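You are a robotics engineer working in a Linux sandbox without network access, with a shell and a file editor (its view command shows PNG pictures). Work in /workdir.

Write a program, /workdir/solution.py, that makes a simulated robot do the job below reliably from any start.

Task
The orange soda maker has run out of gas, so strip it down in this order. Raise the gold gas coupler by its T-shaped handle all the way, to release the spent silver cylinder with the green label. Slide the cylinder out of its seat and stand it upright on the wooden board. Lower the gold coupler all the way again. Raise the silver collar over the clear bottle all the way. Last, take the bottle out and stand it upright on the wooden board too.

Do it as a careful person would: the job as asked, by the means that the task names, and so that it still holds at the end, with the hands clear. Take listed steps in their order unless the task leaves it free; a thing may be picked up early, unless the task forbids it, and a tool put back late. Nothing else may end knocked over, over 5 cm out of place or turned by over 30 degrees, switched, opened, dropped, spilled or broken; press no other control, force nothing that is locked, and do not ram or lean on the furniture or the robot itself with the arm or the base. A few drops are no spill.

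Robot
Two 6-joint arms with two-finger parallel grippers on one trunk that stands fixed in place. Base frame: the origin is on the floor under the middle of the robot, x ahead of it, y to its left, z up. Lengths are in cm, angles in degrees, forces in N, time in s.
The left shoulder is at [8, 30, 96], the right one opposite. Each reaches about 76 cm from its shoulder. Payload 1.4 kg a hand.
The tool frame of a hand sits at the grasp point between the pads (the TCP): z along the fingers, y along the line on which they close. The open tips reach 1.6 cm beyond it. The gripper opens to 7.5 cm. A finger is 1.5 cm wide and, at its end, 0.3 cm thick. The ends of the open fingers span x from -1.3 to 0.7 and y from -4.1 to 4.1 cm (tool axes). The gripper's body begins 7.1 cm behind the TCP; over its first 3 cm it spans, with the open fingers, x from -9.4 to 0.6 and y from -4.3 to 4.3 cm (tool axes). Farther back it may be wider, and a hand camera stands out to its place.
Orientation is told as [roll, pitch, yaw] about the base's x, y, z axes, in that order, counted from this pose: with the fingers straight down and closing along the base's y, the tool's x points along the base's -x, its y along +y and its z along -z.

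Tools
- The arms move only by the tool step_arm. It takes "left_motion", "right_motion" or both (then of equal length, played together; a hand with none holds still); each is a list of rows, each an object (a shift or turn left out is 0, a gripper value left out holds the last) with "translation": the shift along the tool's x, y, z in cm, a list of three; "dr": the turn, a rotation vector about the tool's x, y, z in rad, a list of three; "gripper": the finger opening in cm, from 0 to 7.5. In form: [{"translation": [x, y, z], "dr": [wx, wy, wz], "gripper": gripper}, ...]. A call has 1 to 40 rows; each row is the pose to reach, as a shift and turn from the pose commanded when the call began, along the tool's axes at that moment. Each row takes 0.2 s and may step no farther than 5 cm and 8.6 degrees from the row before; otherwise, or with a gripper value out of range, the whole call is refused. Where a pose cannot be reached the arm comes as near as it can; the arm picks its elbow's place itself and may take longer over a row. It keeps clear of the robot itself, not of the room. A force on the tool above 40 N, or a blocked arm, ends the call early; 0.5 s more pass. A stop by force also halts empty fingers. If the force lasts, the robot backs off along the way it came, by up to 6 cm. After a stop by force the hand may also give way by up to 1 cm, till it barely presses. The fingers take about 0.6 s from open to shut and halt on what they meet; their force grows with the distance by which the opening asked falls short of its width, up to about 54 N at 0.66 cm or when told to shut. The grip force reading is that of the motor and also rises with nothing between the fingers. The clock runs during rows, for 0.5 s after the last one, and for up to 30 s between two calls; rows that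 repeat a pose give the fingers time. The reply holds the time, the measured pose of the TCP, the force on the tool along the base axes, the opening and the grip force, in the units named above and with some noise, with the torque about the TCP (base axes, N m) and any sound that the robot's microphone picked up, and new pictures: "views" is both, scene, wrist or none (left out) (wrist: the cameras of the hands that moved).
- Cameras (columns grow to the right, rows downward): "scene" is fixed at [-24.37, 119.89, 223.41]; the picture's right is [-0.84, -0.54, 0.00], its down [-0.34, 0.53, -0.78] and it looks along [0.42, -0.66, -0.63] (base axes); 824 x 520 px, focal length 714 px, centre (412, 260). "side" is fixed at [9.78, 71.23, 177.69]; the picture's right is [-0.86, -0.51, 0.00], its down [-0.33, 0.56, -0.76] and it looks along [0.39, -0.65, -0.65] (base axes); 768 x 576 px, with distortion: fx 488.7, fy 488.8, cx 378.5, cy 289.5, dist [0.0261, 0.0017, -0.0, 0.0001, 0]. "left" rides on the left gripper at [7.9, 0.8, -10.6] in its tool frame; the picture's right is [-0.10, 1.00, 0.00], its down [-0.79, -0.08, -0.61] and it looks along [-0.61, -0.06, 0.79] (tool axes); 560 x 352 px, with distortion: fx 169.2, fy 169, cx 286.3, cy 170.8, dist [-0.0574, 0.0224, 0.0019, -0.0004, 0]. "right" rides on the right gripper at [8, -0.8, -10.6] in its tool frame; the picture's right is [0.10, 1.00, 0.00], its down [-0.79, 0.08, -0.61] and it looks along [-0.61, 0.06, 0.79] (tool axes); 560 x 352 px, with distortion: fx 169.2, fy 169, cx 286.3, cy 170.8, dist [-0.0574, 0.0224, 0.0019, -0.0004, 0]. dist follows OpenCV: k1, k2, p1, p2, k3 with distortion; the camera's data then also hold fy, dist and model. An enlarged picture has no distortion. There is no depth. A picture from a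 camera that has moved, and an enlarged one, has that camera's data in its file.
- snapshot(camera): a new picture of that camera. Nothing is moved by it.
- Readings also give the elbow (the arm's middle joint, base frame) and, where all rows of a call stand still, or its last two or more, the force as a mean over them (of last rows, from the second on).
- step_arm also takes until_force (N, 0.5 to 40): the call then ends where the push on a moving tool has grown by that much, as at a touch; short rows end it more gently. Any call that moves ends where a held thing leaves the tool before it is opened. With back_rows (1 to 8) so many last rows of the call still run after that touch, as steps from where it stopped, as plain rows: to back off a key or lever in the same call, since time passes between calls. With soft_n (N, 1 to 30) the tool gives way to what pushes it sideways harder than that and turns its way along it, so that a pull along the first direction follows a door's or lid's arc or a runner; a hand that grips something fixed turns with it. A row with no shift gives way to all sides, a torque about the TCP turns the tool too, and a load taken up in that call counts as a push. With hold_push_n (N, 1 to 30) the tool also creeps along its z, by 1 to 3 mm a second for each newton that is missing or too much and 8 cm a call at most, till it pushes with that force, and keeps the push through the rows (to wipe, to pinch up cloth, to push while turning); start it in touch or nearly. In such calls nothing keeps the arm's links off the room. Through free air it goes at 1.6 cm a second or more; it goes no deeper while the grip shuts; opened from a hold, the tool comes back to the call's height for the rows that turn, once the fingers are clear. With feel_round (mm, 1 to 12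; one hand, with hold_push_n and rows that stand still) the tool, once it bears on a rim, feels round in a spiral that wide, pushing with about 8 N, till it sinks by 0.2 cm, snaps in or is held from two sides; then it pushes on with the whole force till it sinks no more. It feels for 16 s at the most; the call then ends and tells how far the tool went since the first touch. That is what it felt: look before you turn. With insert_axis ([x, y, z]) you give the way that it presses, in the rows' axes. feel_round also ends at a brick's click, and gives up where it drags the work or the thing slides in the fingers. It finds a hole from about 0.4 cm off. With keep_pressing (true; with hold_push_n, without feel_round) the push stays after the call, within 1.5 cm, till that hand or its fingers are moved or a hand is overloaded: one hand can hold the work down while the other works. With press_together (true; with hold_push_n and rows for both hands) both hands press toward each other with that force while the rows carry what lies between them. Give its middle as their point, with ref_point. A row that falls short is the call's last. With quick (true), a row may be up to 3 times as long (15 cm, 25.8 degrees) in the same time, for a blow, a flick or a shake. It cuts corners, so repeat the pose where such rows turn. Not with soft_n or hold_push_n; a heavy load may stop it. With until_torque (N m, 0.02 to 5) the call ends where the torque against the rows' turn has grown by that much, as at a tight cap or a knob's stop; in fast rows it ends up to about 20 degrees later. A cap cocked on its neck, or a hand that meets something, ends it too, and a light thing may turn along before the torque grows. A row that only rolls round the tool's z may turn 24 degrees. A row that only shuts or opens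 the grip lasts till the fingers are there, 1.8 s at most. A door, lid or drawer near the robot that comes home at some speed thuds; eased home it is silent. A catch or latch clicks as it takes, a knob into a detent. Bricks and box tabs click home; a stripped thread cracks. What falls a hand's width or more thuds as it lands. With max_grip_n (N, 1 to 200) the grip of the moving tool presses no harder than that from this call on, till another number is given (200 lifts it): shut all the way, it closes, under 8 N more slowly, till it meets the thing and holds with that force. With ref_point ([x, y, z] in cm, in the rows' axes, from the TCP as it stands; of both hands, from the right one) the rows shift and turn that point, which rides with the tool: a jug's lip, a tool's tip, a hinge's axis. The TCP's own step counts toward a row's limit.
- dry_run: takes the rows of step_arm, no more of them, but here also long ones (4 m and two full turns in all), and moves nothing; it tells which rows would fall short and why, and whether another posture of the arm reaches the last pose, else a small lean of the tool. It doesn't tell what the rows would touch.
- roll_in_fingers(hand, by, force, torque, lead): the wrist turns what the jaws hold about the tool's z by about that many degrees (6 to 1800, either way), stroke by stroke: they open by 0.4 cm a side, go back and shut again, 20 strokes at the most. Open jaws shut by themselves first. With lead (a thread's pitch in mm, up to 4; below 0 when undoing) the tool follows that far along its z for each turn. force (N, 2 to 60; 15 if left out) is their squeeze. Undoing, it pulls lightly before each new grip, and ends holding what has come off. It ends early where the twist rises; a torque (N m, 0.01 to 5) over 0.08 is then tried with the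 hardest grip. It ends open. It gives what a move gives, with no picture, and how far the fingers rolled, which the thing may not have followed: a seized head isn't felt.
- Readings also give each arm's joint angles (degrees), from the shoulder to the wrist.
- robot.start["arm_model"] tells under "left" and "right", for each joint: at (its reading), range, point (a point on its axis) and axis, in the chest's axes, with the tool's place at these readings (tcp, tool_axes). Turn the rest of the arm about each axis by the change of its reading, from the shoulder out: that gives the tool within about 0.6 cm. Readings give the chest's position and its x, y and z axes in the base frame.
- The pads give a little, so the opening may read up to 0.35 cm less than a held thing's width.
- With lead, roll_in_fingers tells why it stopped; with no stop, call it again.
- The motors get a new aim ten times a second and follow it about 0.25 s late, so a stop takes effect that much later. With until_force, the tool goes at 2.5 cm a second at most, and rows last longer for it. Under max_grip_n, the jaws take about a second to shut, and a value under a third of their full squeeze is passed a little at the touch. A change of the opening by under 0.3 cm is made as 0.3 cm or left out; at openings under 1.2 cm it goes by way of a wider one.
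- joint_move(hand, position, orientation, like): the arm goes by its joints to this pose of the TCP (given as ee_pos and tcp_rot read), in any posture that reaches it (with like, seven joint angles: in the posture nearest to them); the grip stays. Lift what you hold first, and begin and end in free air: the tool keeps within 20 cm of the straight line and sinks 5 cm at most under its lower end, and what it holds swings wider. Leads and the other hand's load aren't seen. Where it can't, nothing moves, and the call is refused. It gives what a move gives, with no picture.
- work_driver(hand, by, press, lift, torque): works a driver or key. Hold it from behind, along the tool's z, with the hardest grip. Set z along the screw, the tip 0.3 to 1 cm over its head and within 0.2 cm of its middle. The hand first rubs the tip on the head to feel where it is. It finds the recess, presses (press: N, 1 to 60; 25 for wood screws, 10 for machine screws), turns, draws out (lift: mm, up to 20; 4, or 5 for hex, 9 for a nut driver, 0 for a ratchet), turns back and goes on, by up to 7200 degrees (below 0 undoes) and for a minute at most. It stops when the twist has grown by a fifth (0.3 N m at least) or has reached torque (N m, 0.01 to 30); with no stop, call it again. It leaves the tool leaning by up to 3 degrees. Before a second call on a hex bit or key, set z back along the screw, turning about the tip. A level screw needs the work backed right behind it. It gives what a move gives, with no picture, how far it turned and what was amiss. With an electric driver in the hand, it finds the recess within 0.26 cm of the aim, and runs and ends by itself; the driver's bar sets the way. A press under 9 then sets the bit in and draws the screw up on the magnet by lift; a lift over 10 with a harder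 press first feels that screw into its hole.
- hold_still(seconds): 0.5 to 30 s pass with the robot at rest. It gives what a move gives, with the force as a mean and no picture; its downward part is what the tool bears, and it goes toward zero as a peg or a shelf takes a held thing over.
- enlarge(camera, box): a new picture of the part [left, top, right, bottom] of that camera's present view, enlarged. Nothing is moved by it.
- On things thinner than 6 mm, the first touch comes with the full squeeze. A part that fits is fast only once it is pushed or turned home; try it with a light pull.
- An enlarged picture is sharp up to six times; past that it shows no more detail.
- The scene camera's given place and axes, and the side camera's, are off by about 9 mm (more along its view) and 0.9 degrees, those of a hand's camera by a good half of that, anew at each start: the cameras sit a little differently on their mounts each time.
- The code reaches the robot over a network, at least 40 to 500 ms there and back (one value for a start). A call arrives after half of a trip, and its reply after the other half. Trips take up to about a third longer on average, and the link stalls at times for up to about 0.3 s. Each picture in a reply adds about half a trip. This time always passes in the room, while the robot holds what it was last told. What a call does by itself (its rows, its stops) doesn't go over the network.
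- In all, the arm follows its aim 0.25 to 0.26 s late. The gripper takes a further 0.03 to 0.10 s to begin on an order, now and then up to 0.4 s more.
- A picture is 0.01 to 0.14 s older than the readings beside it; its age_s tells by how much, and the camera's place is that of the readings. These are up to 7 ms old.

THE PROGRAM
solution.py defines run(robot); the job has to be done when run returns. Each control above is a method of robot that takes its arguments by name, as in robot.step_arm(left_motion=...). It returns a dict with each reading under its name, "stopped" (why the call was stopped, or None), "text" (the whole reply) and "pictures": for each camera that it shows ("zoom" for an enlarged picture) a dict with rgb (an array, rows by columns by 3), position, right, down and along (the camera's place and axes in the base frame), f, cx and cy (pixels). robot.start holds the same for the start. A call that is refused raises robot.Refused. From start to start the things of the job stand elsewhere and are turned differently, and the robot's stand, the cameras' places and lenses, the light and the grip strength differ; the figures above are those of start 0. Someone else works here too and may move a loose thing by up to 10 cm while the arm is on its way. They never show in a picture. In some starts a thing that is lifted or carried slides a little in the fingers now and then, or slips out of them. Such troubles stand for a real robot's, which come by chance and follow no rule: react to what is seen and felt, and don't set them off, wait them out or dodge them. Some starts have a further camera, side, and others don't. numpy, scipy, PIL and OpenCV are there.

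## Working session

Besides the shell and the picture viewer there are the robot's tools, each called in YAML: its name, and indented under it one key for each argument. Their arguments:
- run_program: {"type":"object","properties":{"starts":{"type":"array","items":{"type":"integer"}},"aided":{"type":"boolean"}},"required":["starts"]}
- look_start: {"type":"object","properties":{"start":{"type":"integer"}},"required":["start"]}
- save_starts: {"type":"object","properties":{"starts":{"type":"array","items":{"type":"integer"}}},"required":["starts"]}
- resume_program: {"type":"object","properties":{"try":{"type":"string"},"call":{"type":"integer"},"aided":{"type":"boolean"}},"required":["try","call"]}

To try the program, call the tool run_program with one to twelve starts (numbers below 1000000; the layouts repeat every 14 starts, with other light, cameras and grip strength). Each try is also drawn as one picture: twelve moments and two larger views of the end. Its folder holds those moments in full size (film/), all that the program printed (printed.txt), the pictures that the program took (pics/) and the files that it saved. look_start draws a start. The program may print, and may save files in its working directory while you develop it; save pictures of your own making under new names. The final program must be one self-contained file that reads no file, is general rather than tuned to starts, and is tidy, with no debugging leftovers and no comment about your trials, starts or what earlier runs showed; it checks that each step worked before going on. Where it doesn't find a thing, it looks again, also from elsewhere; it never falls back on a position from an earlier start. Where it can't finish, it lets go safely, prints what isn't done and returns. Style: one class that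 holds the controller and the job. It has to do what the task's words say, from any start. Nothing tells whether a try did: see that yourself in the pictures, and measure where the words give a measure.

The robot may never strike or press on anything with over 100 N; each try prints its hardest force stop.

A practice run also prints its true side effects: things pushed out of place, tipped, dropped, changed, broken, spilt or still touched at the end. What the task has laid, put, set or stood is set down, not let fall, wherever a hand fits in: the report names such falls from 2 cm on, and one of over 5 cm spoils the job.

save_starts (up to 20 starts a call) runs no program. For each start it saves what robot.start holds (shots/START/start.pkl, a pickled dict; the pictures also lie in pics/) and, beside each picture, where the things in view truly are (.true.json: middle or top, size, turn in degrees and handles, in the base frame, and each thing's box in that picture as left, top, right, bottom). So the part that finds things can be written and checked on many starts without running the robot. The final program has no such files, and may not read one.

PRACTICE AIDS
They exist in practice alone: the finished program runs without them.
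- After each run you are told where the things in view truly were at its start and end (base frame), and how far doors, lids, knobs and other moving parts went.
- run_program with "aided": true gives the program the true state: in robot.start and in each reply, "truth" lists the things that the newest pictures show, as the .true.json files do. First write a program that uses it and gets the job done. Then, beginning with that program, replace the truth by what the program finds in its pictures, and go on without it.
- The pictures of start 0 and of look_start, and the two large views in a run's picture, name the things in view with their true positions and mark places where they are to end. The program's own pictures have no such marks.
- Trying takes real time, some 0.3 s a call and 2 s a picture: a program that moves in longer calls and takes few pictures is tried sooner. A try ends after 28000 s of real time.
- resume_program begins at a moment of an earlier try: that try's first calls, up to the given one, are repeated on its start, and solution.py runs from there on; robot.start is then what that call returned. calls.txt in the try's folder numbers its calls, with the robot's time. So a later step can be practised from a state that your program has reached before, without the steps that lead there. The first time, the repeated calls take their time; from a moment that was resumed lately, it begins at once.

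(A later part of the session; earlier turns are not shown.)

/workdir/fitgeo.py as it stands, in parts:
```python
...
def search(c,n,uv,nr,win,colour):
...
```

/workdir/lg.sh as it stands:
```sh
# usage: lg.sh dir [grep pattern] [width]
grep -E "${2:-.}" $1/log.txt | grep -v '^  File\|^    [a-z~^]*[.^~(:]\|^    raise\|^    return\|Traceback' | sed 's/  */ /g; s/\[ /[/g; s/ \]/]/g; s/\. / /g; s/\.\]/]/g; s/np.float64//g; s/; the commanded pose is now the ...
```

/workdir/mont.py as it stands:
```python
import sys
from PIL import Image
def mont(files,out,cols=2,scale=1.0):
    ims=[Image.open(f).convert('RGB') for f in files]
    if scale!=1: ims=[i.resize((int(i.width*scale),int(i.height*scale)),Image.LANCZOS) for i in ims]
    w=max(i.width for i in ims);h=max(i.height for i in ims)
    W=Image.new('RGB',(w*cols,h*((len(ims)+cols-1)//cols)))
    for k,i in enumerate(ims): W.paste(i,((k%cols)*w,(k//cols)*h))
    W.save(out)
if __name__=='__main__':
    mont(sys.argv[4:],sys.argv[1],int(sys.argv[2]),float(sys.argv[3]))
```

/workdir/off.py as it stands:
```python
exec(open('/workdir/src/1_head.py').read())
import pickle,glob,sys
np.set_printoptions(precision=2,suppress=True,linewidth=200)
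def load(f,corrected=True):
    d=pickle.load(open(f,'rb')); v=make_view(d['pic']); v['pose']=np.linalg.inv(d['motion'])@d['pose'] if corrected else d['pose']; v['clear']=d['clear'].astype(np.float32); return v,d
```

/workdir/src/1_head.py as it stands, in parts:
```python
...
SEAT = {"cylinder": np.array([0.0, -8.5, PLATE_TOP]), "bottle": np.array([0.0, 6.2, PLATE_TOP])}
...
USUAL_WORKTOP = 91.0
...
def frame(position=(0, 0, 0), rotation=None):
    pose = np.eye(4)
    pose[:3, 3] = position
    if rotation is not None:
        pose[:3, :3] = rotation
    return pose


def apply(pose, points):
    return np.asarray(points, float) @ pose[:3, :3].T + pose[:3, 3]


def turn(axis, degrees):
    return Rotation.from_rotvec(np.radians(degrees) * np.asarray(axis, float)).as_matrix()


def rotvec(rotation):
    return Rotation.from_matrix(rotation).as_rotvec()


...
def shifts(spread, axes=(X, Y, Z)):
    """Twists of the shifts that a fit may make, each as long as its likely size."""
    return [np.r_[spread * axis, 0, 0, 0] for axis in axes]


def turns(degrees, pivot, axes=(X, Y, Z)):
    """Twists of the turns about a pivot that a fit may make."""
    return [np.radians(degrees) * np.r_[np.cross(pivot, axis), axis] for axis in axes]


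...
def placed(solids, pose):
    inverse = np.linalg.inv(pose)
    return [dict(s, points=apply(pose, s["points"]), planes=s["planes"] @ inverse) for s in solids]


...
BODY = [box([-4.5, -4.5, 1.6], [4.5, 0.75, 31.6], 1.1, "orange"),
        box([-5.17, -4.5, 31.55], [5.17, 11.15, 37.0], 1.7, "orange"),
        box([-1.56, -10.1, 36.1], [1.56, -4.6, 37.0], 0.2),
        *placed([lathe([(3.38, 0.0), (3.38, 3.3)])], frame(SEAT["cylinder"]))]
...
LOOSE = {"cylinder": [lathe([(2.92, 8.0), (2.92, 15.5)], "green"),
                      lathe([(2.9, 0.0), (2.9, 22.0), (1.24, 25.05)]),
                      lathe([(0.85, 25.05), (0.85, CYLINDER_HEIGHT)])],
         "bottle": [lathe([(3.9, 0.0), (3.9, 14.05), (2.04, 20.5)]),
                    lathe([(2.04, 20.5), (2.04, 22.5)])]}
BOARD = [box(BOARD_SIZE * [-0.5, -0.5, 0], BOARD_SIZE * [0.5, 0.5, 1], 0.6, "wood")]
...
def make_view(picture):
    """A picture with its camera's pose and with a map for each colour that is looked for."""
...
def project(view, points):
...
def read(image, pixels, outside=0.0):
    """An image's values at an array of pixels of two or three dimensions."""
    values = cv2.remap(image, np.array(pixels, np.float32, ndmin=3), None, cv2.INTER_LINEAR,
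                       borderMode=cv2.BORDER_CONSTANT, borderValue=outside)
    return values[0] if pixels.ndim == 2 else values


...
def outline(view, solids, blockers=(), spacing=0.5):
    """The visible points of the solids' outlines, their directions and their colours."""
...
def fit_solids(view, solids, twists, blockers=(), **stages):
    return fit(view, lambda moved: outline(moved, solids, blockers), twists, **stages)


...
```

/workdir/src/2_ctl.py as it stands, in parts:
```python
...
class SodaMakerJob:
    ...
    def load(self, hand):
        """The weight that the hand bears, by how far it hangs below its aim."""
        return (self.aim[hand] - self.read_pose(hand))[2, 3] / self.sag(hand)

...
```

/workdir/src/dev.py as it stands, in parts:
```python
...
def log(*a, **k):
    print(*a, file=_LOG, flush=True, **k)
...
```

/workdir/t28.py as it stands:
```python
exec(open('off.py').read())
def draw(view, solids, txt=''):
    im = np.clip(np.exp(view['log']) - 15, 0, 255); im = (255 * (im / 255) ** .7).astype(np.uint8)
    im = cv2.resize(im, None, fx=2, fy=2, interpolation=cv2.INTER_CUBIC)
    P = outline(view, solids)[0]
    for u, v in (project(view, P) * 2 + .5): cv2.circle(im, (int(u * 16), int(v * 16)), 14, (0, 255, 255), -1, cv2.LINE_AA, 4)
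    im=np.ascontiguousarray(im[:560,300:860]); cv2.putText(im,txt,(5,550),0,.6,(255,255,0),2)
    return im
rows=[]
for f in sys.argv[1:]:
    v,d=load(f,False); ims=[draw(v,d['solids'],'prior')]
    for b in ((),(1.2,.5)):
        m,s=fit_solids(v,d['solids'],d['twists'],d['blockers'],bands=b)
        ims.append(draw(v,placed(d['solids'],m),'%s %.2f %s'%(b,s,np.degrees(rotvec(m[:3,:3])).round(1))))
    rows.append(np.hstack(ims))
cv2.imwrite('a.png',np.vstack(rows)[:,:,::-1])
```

```bash
cd /workdir && sh lg.sh runs/034_start53 'board' 200 | head -14; python3 - <<'E'
exec(open('t28.py').read().split('rows=[]')[0])
import glob
ims=[]
for f in sorted(glob.glob('runs/034_start53/board09[23]*.pkl')):
    v,d=load(f,False); print(f,d['q'],d['board'][:2,3])
    im=np.clip(np.exp(v['log'])-15,0,255).astype(np.uint8).copy()
    for u,w in project(v,outline(v,placed(BOARD,d['board']),d['blockers'])[0]): cv2.circle(im,(int(u),int(w)),1,(0,255,255),-1)
    wd=np.repeat((v['wood']*255).astype(np.uint8)[...,None],3,2)
    ims.append(cv2.resize(np.hstack([im,wd]),(1500,int(750*im.shape[0]/im.shape[1]))))
cv2.imwrite('a.png',np.vstack(ims)[:,:,::-1])
E
```

```text
 board005_03 [2.1 32.6] 94 q0.60 true [1.9 32.8] 94 0.2s
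 board050_13 [1.3 33.4] 96 q0.56 true [0.9 33.7] 96 0.2s
 board078_22 [0.9 33.3] 97 q0.56 true [0.9 33.7] 96 0.2s
 board093_27 [0.8 33.3] 97 q0.48 true [0.9 33.7] 96 0.1s
 board093_28 [19.2 27.1] 63 q0.61 true [0.9 33.7] 96 0.1s
 board102_31 [1.2 33.5] 96 q0.55 true [0.9 33.7] 96 0.2s
 board114_36 [1.2 33.5] 96 q0.48 true [0.9 33.7] 96 0.2s
 board114_37 [19.2 27.1] 63 q0.61 true [0.9 33.7] 96 0.2s
 board124_40 [1.2 33.5] 96 q0.55 true [0.9 33.7] 96 0.2s
 board137_45 [1.2 33.5] 96 q0.46 true [0.9 33.7] 96 0.2s
 board137_46 [19.2 27.1] 63 q0.60 true [0.9 33.7] 96 0.2s
 board147_49 [1.3 33.5] 96 q0.56 true [0.9 33.7] 96 0.2s
 board160_54 [1.2 33.5] 96 q0.48 true [0.9 33.7] 96 0.2s
 board160_55 [19.2 27.1] 63 q0.61 true [0.9 33.7] 96 0.1s
runs/034_start53/board093_27.pkl 0.47580645161290325 [ 0.84 33.29]
runs/034_start53/board093_28.pkl 0.608 [19.22 27.06]
```

View /workdir/a.png

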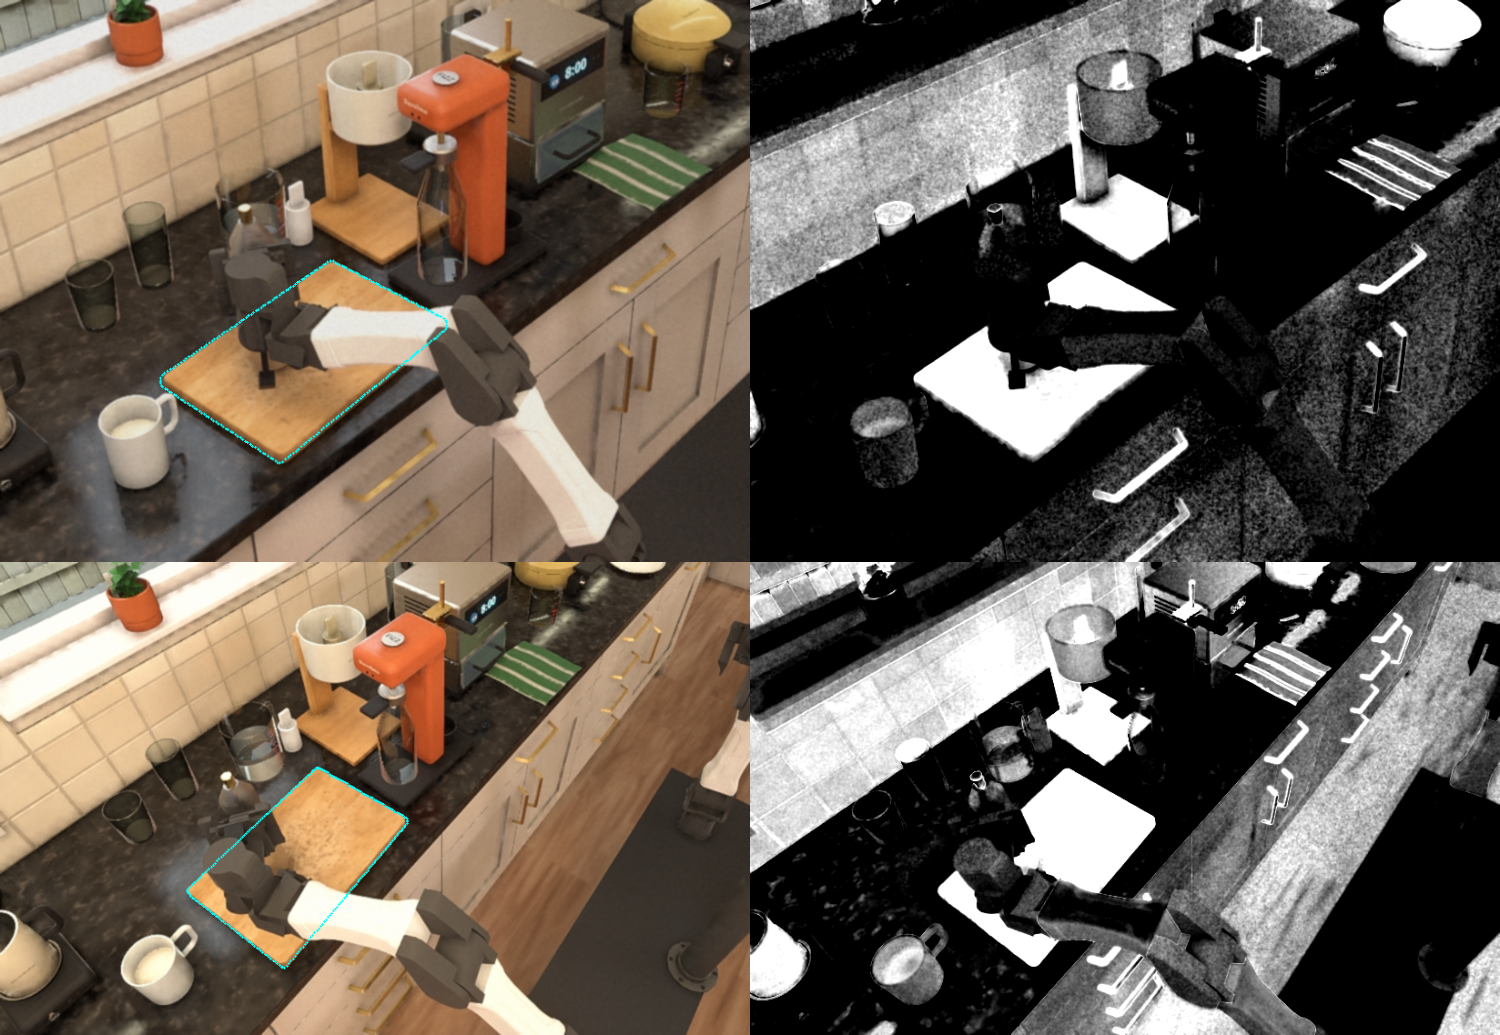

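```bash
cd /workdir && sh lg.sh runs/034_start53 'machine|fit00[45]|fit05|cameras' 120 | head; grep -h "^   machine" runs/02[6-9]*/log.txt runs/034*/log.txt | sed 's/  */ /g; s/\[ /[/g' | python3 -c "
import sys,re,numpy as np
R=[]
for l in sys.stdin:
    m=re.match(r' machine \[(.*?)\] \[(.*?)\] q(\S+).*m\[(.*?)\]',l); v=lambda s:np.array([float(x) for x in s.split()])
    R.append((float(m[3]),np.linalg.norm(v(m[1])[:2]-v(m[4])),v(m[2])[2]))
R=np.array(R); print(len(R),'q',np.percentile(R[:,0],[0,5,50,100])); print(R[(R[:,1]>3.5)|(abs(R[:,2])>5)|(R[:,0]<.4)].round(2))"; python3 mont.py a.png 2 0.6 runs/034_start53/fit004_01.jpg runs/034_start53/fit005_02.jpg
```

```text
cameras ['scene', 'right', 'left', 'side'] [9 57 188]
>> find_machine @1
 machine [62.3 -4.9 92.5] [-0.6 0.4 30.7] q0.40 0.3s | m[63 -4]t0 y0 cp -0.0 col 
 machine [63.1 -4.2 92.7] [-0.2 -0.2 2.4] q0.53 0.2s | m[63 -4]t0 y0 cp -0.0 col 
 fit004_01 share 0.59 moved [0.1 0 0] [0 0 -3] 0.3s
 fit005_02 share 0.39 moved [0.1 0 0] [0 0 -0.4] 0.3s
 fit050_12 share 0.38 moved [-0.5 -0.1 0] [0 0 -1.1] 0.3s
 fit053_14 share 0.66 moved [0.8 0.3 0.1] [-0 0.2 1.8] 0.3s
 fit055_15 share 0.74 moved [-0.2 -0.2 0] [-0.4 -0.6 0.2] 0.3s
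 fit058_16 share 0.72 moved [-0.1 0 0.4] [-0.9 0.4 -0.3] 0.3s
84 q [0.27  0.383 0.57  0.71 ]
[[ 0.38  0.54  0.3 ]
 [ 0.54  4.24  1.6 ]
 [ 0.38  1.1   0.1 ]
 [ 0.31  0.32 -0.1 ]
 [ 0.27  2.75 -1.  ]
 [ 0.4   1.14 30.7 ]
 [ 0.38  1.32  0.6 ]]
```

View /workdir/a.png

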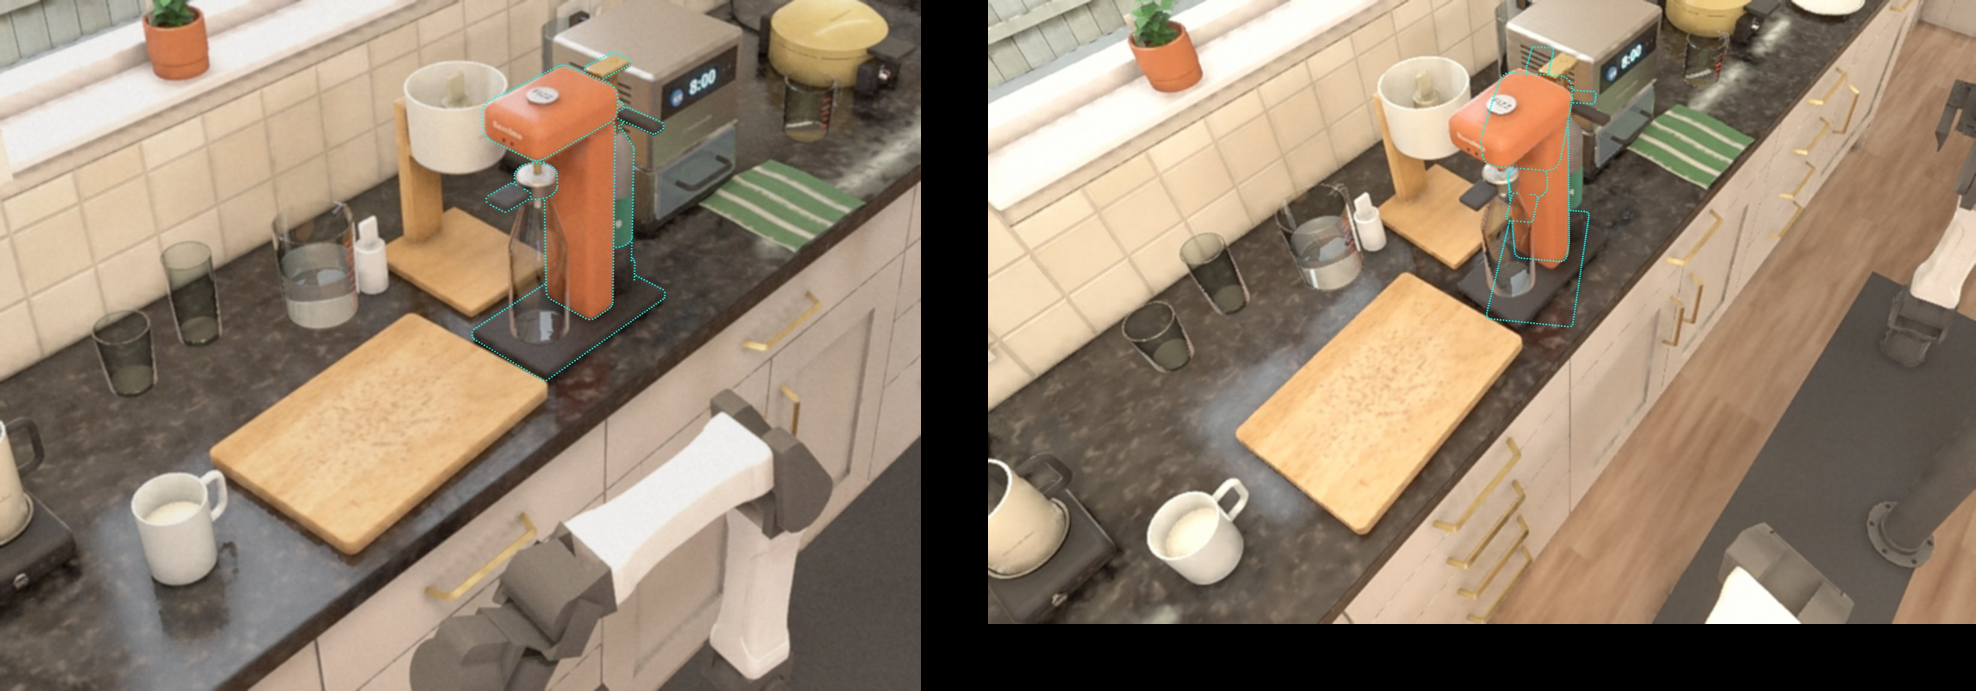

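```bash
cd /workdir && ls runs/034_start53/pics | head -6; cat runs/034_start53/pics/002_scene.json | cut -c1-500; echo; python3 - <<'E'
import re,glob,pickle,numpy as np
S=[]
for d in sorted(glob.glob('runs/02[6-9]*')+glob.glob('runs/034*')):
    L=open(d+'/log.txt').read().split('\n'); on=False
    for l in L:
        if l.startswith('>> survey'): on=True
        elif re.match(r'\d+ \d+s',l): on=False
        m=re.match(r'\s+(fit\S+) share (\S+)',l)
        if m and on: S.append((float(m[2]),d[5:],m[1]))
S.sort(); print(len(S),S[:28]); print(np.percentile([s[0] for s in S],[5,25,50]))
E
```

```text
000_left.json
000_left.png
000_right.json
000_right.png
000_scene.json
000_scene.png
{"position": [9.1, 57.41, 187.96], "right": [-0.7902, -0.6128, 0.0], "down": [-0.4488, 0.5787, -0.681], "along": [0.4173, -0.5381, -0.7323], "f": 487.2, "cx": 412.0, "cy": 260.0, "age_s": 0.102}

639 [(0.34, '034_start53', 'fit078_21'), (0.35, '034_start53', 'fit147_48'), (0.36, '034_start53', 'fit170_57'), (0.36, '034_start53', 'fit192_66'), (0.36, '034_start53', 'fit235_82'), (0.36, '034_start53', 'fit256_91'), (0.36, '034_start53', 'fit301_109'), (0.36, '034_start53', 'fit324_118'), (0.37, '034_start53', 'fit102_30'), (0.37, '034_start53', 'fit217_75'), (0.37, '034_start53', 'fit278_100'), (0.37, '034_start53', 'fit370_136'), (0.38, '034_start53', 'fit050_12'), (0.38, '034_start53', 'fit347_127'), (0.39, '034_start53', 'fit005_02'), (0.39, '034_start53', 'fit124_39'), (0.51, '029_start39', 'fit158_43'), (0.51, '034_start53', 'fit255_90'), (0.52, '034_start53', 'fit146_47'), (0.52, '034_start53', 'fit216_74'), (0.52, '034_start53', 'fit234_81'), (0.52, '034_start53', 'fit277_99'), (0.52, '034_start53', 'fit300_108'), (0.52, '034_start53', 'fit323_117'), (0.52, '034_start53', 'fit346_126'),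 (0.52, '034_start53', 'fit369_135'), (0.53, '034_start53', 'fit101_29'), (0.53, '034_start53', 'fit123_38')]
[0.54 0.7  0.75]
```

```bash
cd /workdir && ls runs/034_start53/pics | sed -n 9,14p; cat > t33.py <<'E'
exec(open('off.py').read())
import json,re,time
from PIL import Image
from multiprocessing import Pool
def search2(view):
    spots = np.array([[x, y, USUAL_WORKTOP] for x in np.arange(30, 95, 2.0) for y in np.arange(-55, 55, 2.0)])
    inside = np.array([[x, -2, z] for x in (-3, 3) for z in range(6, 32, 4)]
                      + [[x, y, 35] for x in (-3, 0, 3) for y in range(-3, 11, 3)])
    contents = [part for name, seat in SEAT.items() for part in placed(LOOSE[name], frame(seat))]
    results = []
    for yaw in (0, -12, 12):
        score = sum(read(view["orange"], project(view, spots + turn(Z, yaw) @ point)) for point in inside)
        for _ in range(3 if yaw == 0 else 1):
            spot = spots[np.argmax(score)]
            score[np.linalg.norm(spots - spot, axis=1) < 10] = 0
            guess = frame(spot, turn(Z, yaw))
            twists = shifts(3, (X, Y)) + shifts(1.5, [Z]) + turns(5, spot, [Z]) + turns(0.6, spot)
            motion, share = fit_solids(view, placed(BODY[:2], guess), twists, placed(contents, guess), bands=(2.0, 1.0, 0.5))
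            pose = motion @ guess
            results.append((pose, share * np.mean(read(view["orange"], project(view, apply(pose, inside))))))
    return max(results, key=lambda result: result[1])
def pic(f):
    j=json.load(open(f[:-4]+'.json')); return dict({k:np.array(v) if isinstance(v,list) else v for k,v in j.items()},rgb=np.array(Image.open(f).convert('RGB')))
def one(a):
    f,t=a; v=make_view(pic(f)); out=[]
    for fn in (search_machine,search2):
        p,q=fn(v); out+=[q,np.linalg.norm(p[:2,3]-t),p[2,3]-91,np.degrees(rotvec(p[:3,:3]))[2]]
    return out
if __name__=='__main__':
    A=[]
    for d in sorted(glob.glob('runs/02[6-9]*')+glob.glob('runs/034*')):
        t=np.array([float(x) for x in re.search(r'm\[(.*?)\]',open(d+'/log.txt').read())[1].split()])
        A+=[(f,t) for f in sorted(glob.glob(d+'/pics/*_scene.png')+glob.glob(d+'/pics/*_side.png'))]
    R=np.array(Pool(2).map(one,A)); print(len(A))
    for k in (0,4):
        print('q',np.percentile(R[:,k],[0,5,50]),'err',np.percentile(R[:,k+1],[50,95,100]),'z',np.percentile(abs(R[:,k+2]),[50,95,100]),'yaw',np.percentile(abs(R[:,k+3]),[50,95,100]))
    for a,r in zip(A,R):
        if r[0]<.35 or r[4]<.35 or max(r[1],r[5])>3.5 or max(abs(r[3]),abs(r[7]))>5: print(a[0],r)
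E
time python3 t33.py
```

```text
002_scene.json
002_scene.png
003_side.json
003_side.png
004_zoom.json
004_zoom.png
180
q [0.27 0.38 0.57] err [ 1.19  3.19 11.91] z [0.68 2.09 4.6 ] yaw [ 0.64  2.01 30.73]
q [0.31 0.38 0.57] err [1.19 3.23 5.95] z [0.7  2.28 6.63] yaw [ 0.59  2.   23.11]
runs/028_start26/pics/000_side.png [0.5  3.84 0.54 1.35 0.5  3.31 0.08 0.42]
runs/028_start26/pics/003_side.png [0.54 4.22 0.72 1.59 0.54 4.21 0.71 1.49]
runs/028_start29/pics/000_scene.png [ 0.4  11.91 -3.3   8.01  0.41  1.06 -0.18 -2.43]
runs/029_start36/pics/000_side.png [ 0.29  0.27  0.35  0.11  0.38  5.22 -6.44 21.38]
runs/029_start41/pics/000_side.png [0.35 0.51 0.04 1.39 0.35 0.51 0.04 1.39]
runs/034_start36/pics/000_side.png [ 0.29  0.27  0.35  0.11  0.38  5.22 -6.44 21.38]
runs/034_start36/pics/003_side.png [ 0.31  0.28  0.36 -0.07  0.31  0.29  0.39  0.13]
runs/034_start50/pics/000_scene.png [ 0.34  7.5  -3.93 22.91  0.33  5.95 -3.49 23.11]
runs/034_start50/pics/002_scene.png [ 0.27  2.71  0.86 -0.98  0.4   5.18 -6.63 14.72]
runs/034_start53/pics/000_scene.png [ 0.41  1.11  1.57 30.63  0.59  0.54  1.34  1.  ]
runs/034_start53/pics/002_scene.png [ 0.4   1.11  1.52 30.73  0.59  0.42  1.44  1.04]
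runs/034_start54/pics/000_scene.png [0.58 4.1  4.09 2.   0.57 3.39 4.48 2.93]
real	4m35.331s
user	9m4.781s
sys	0m1.529s
```

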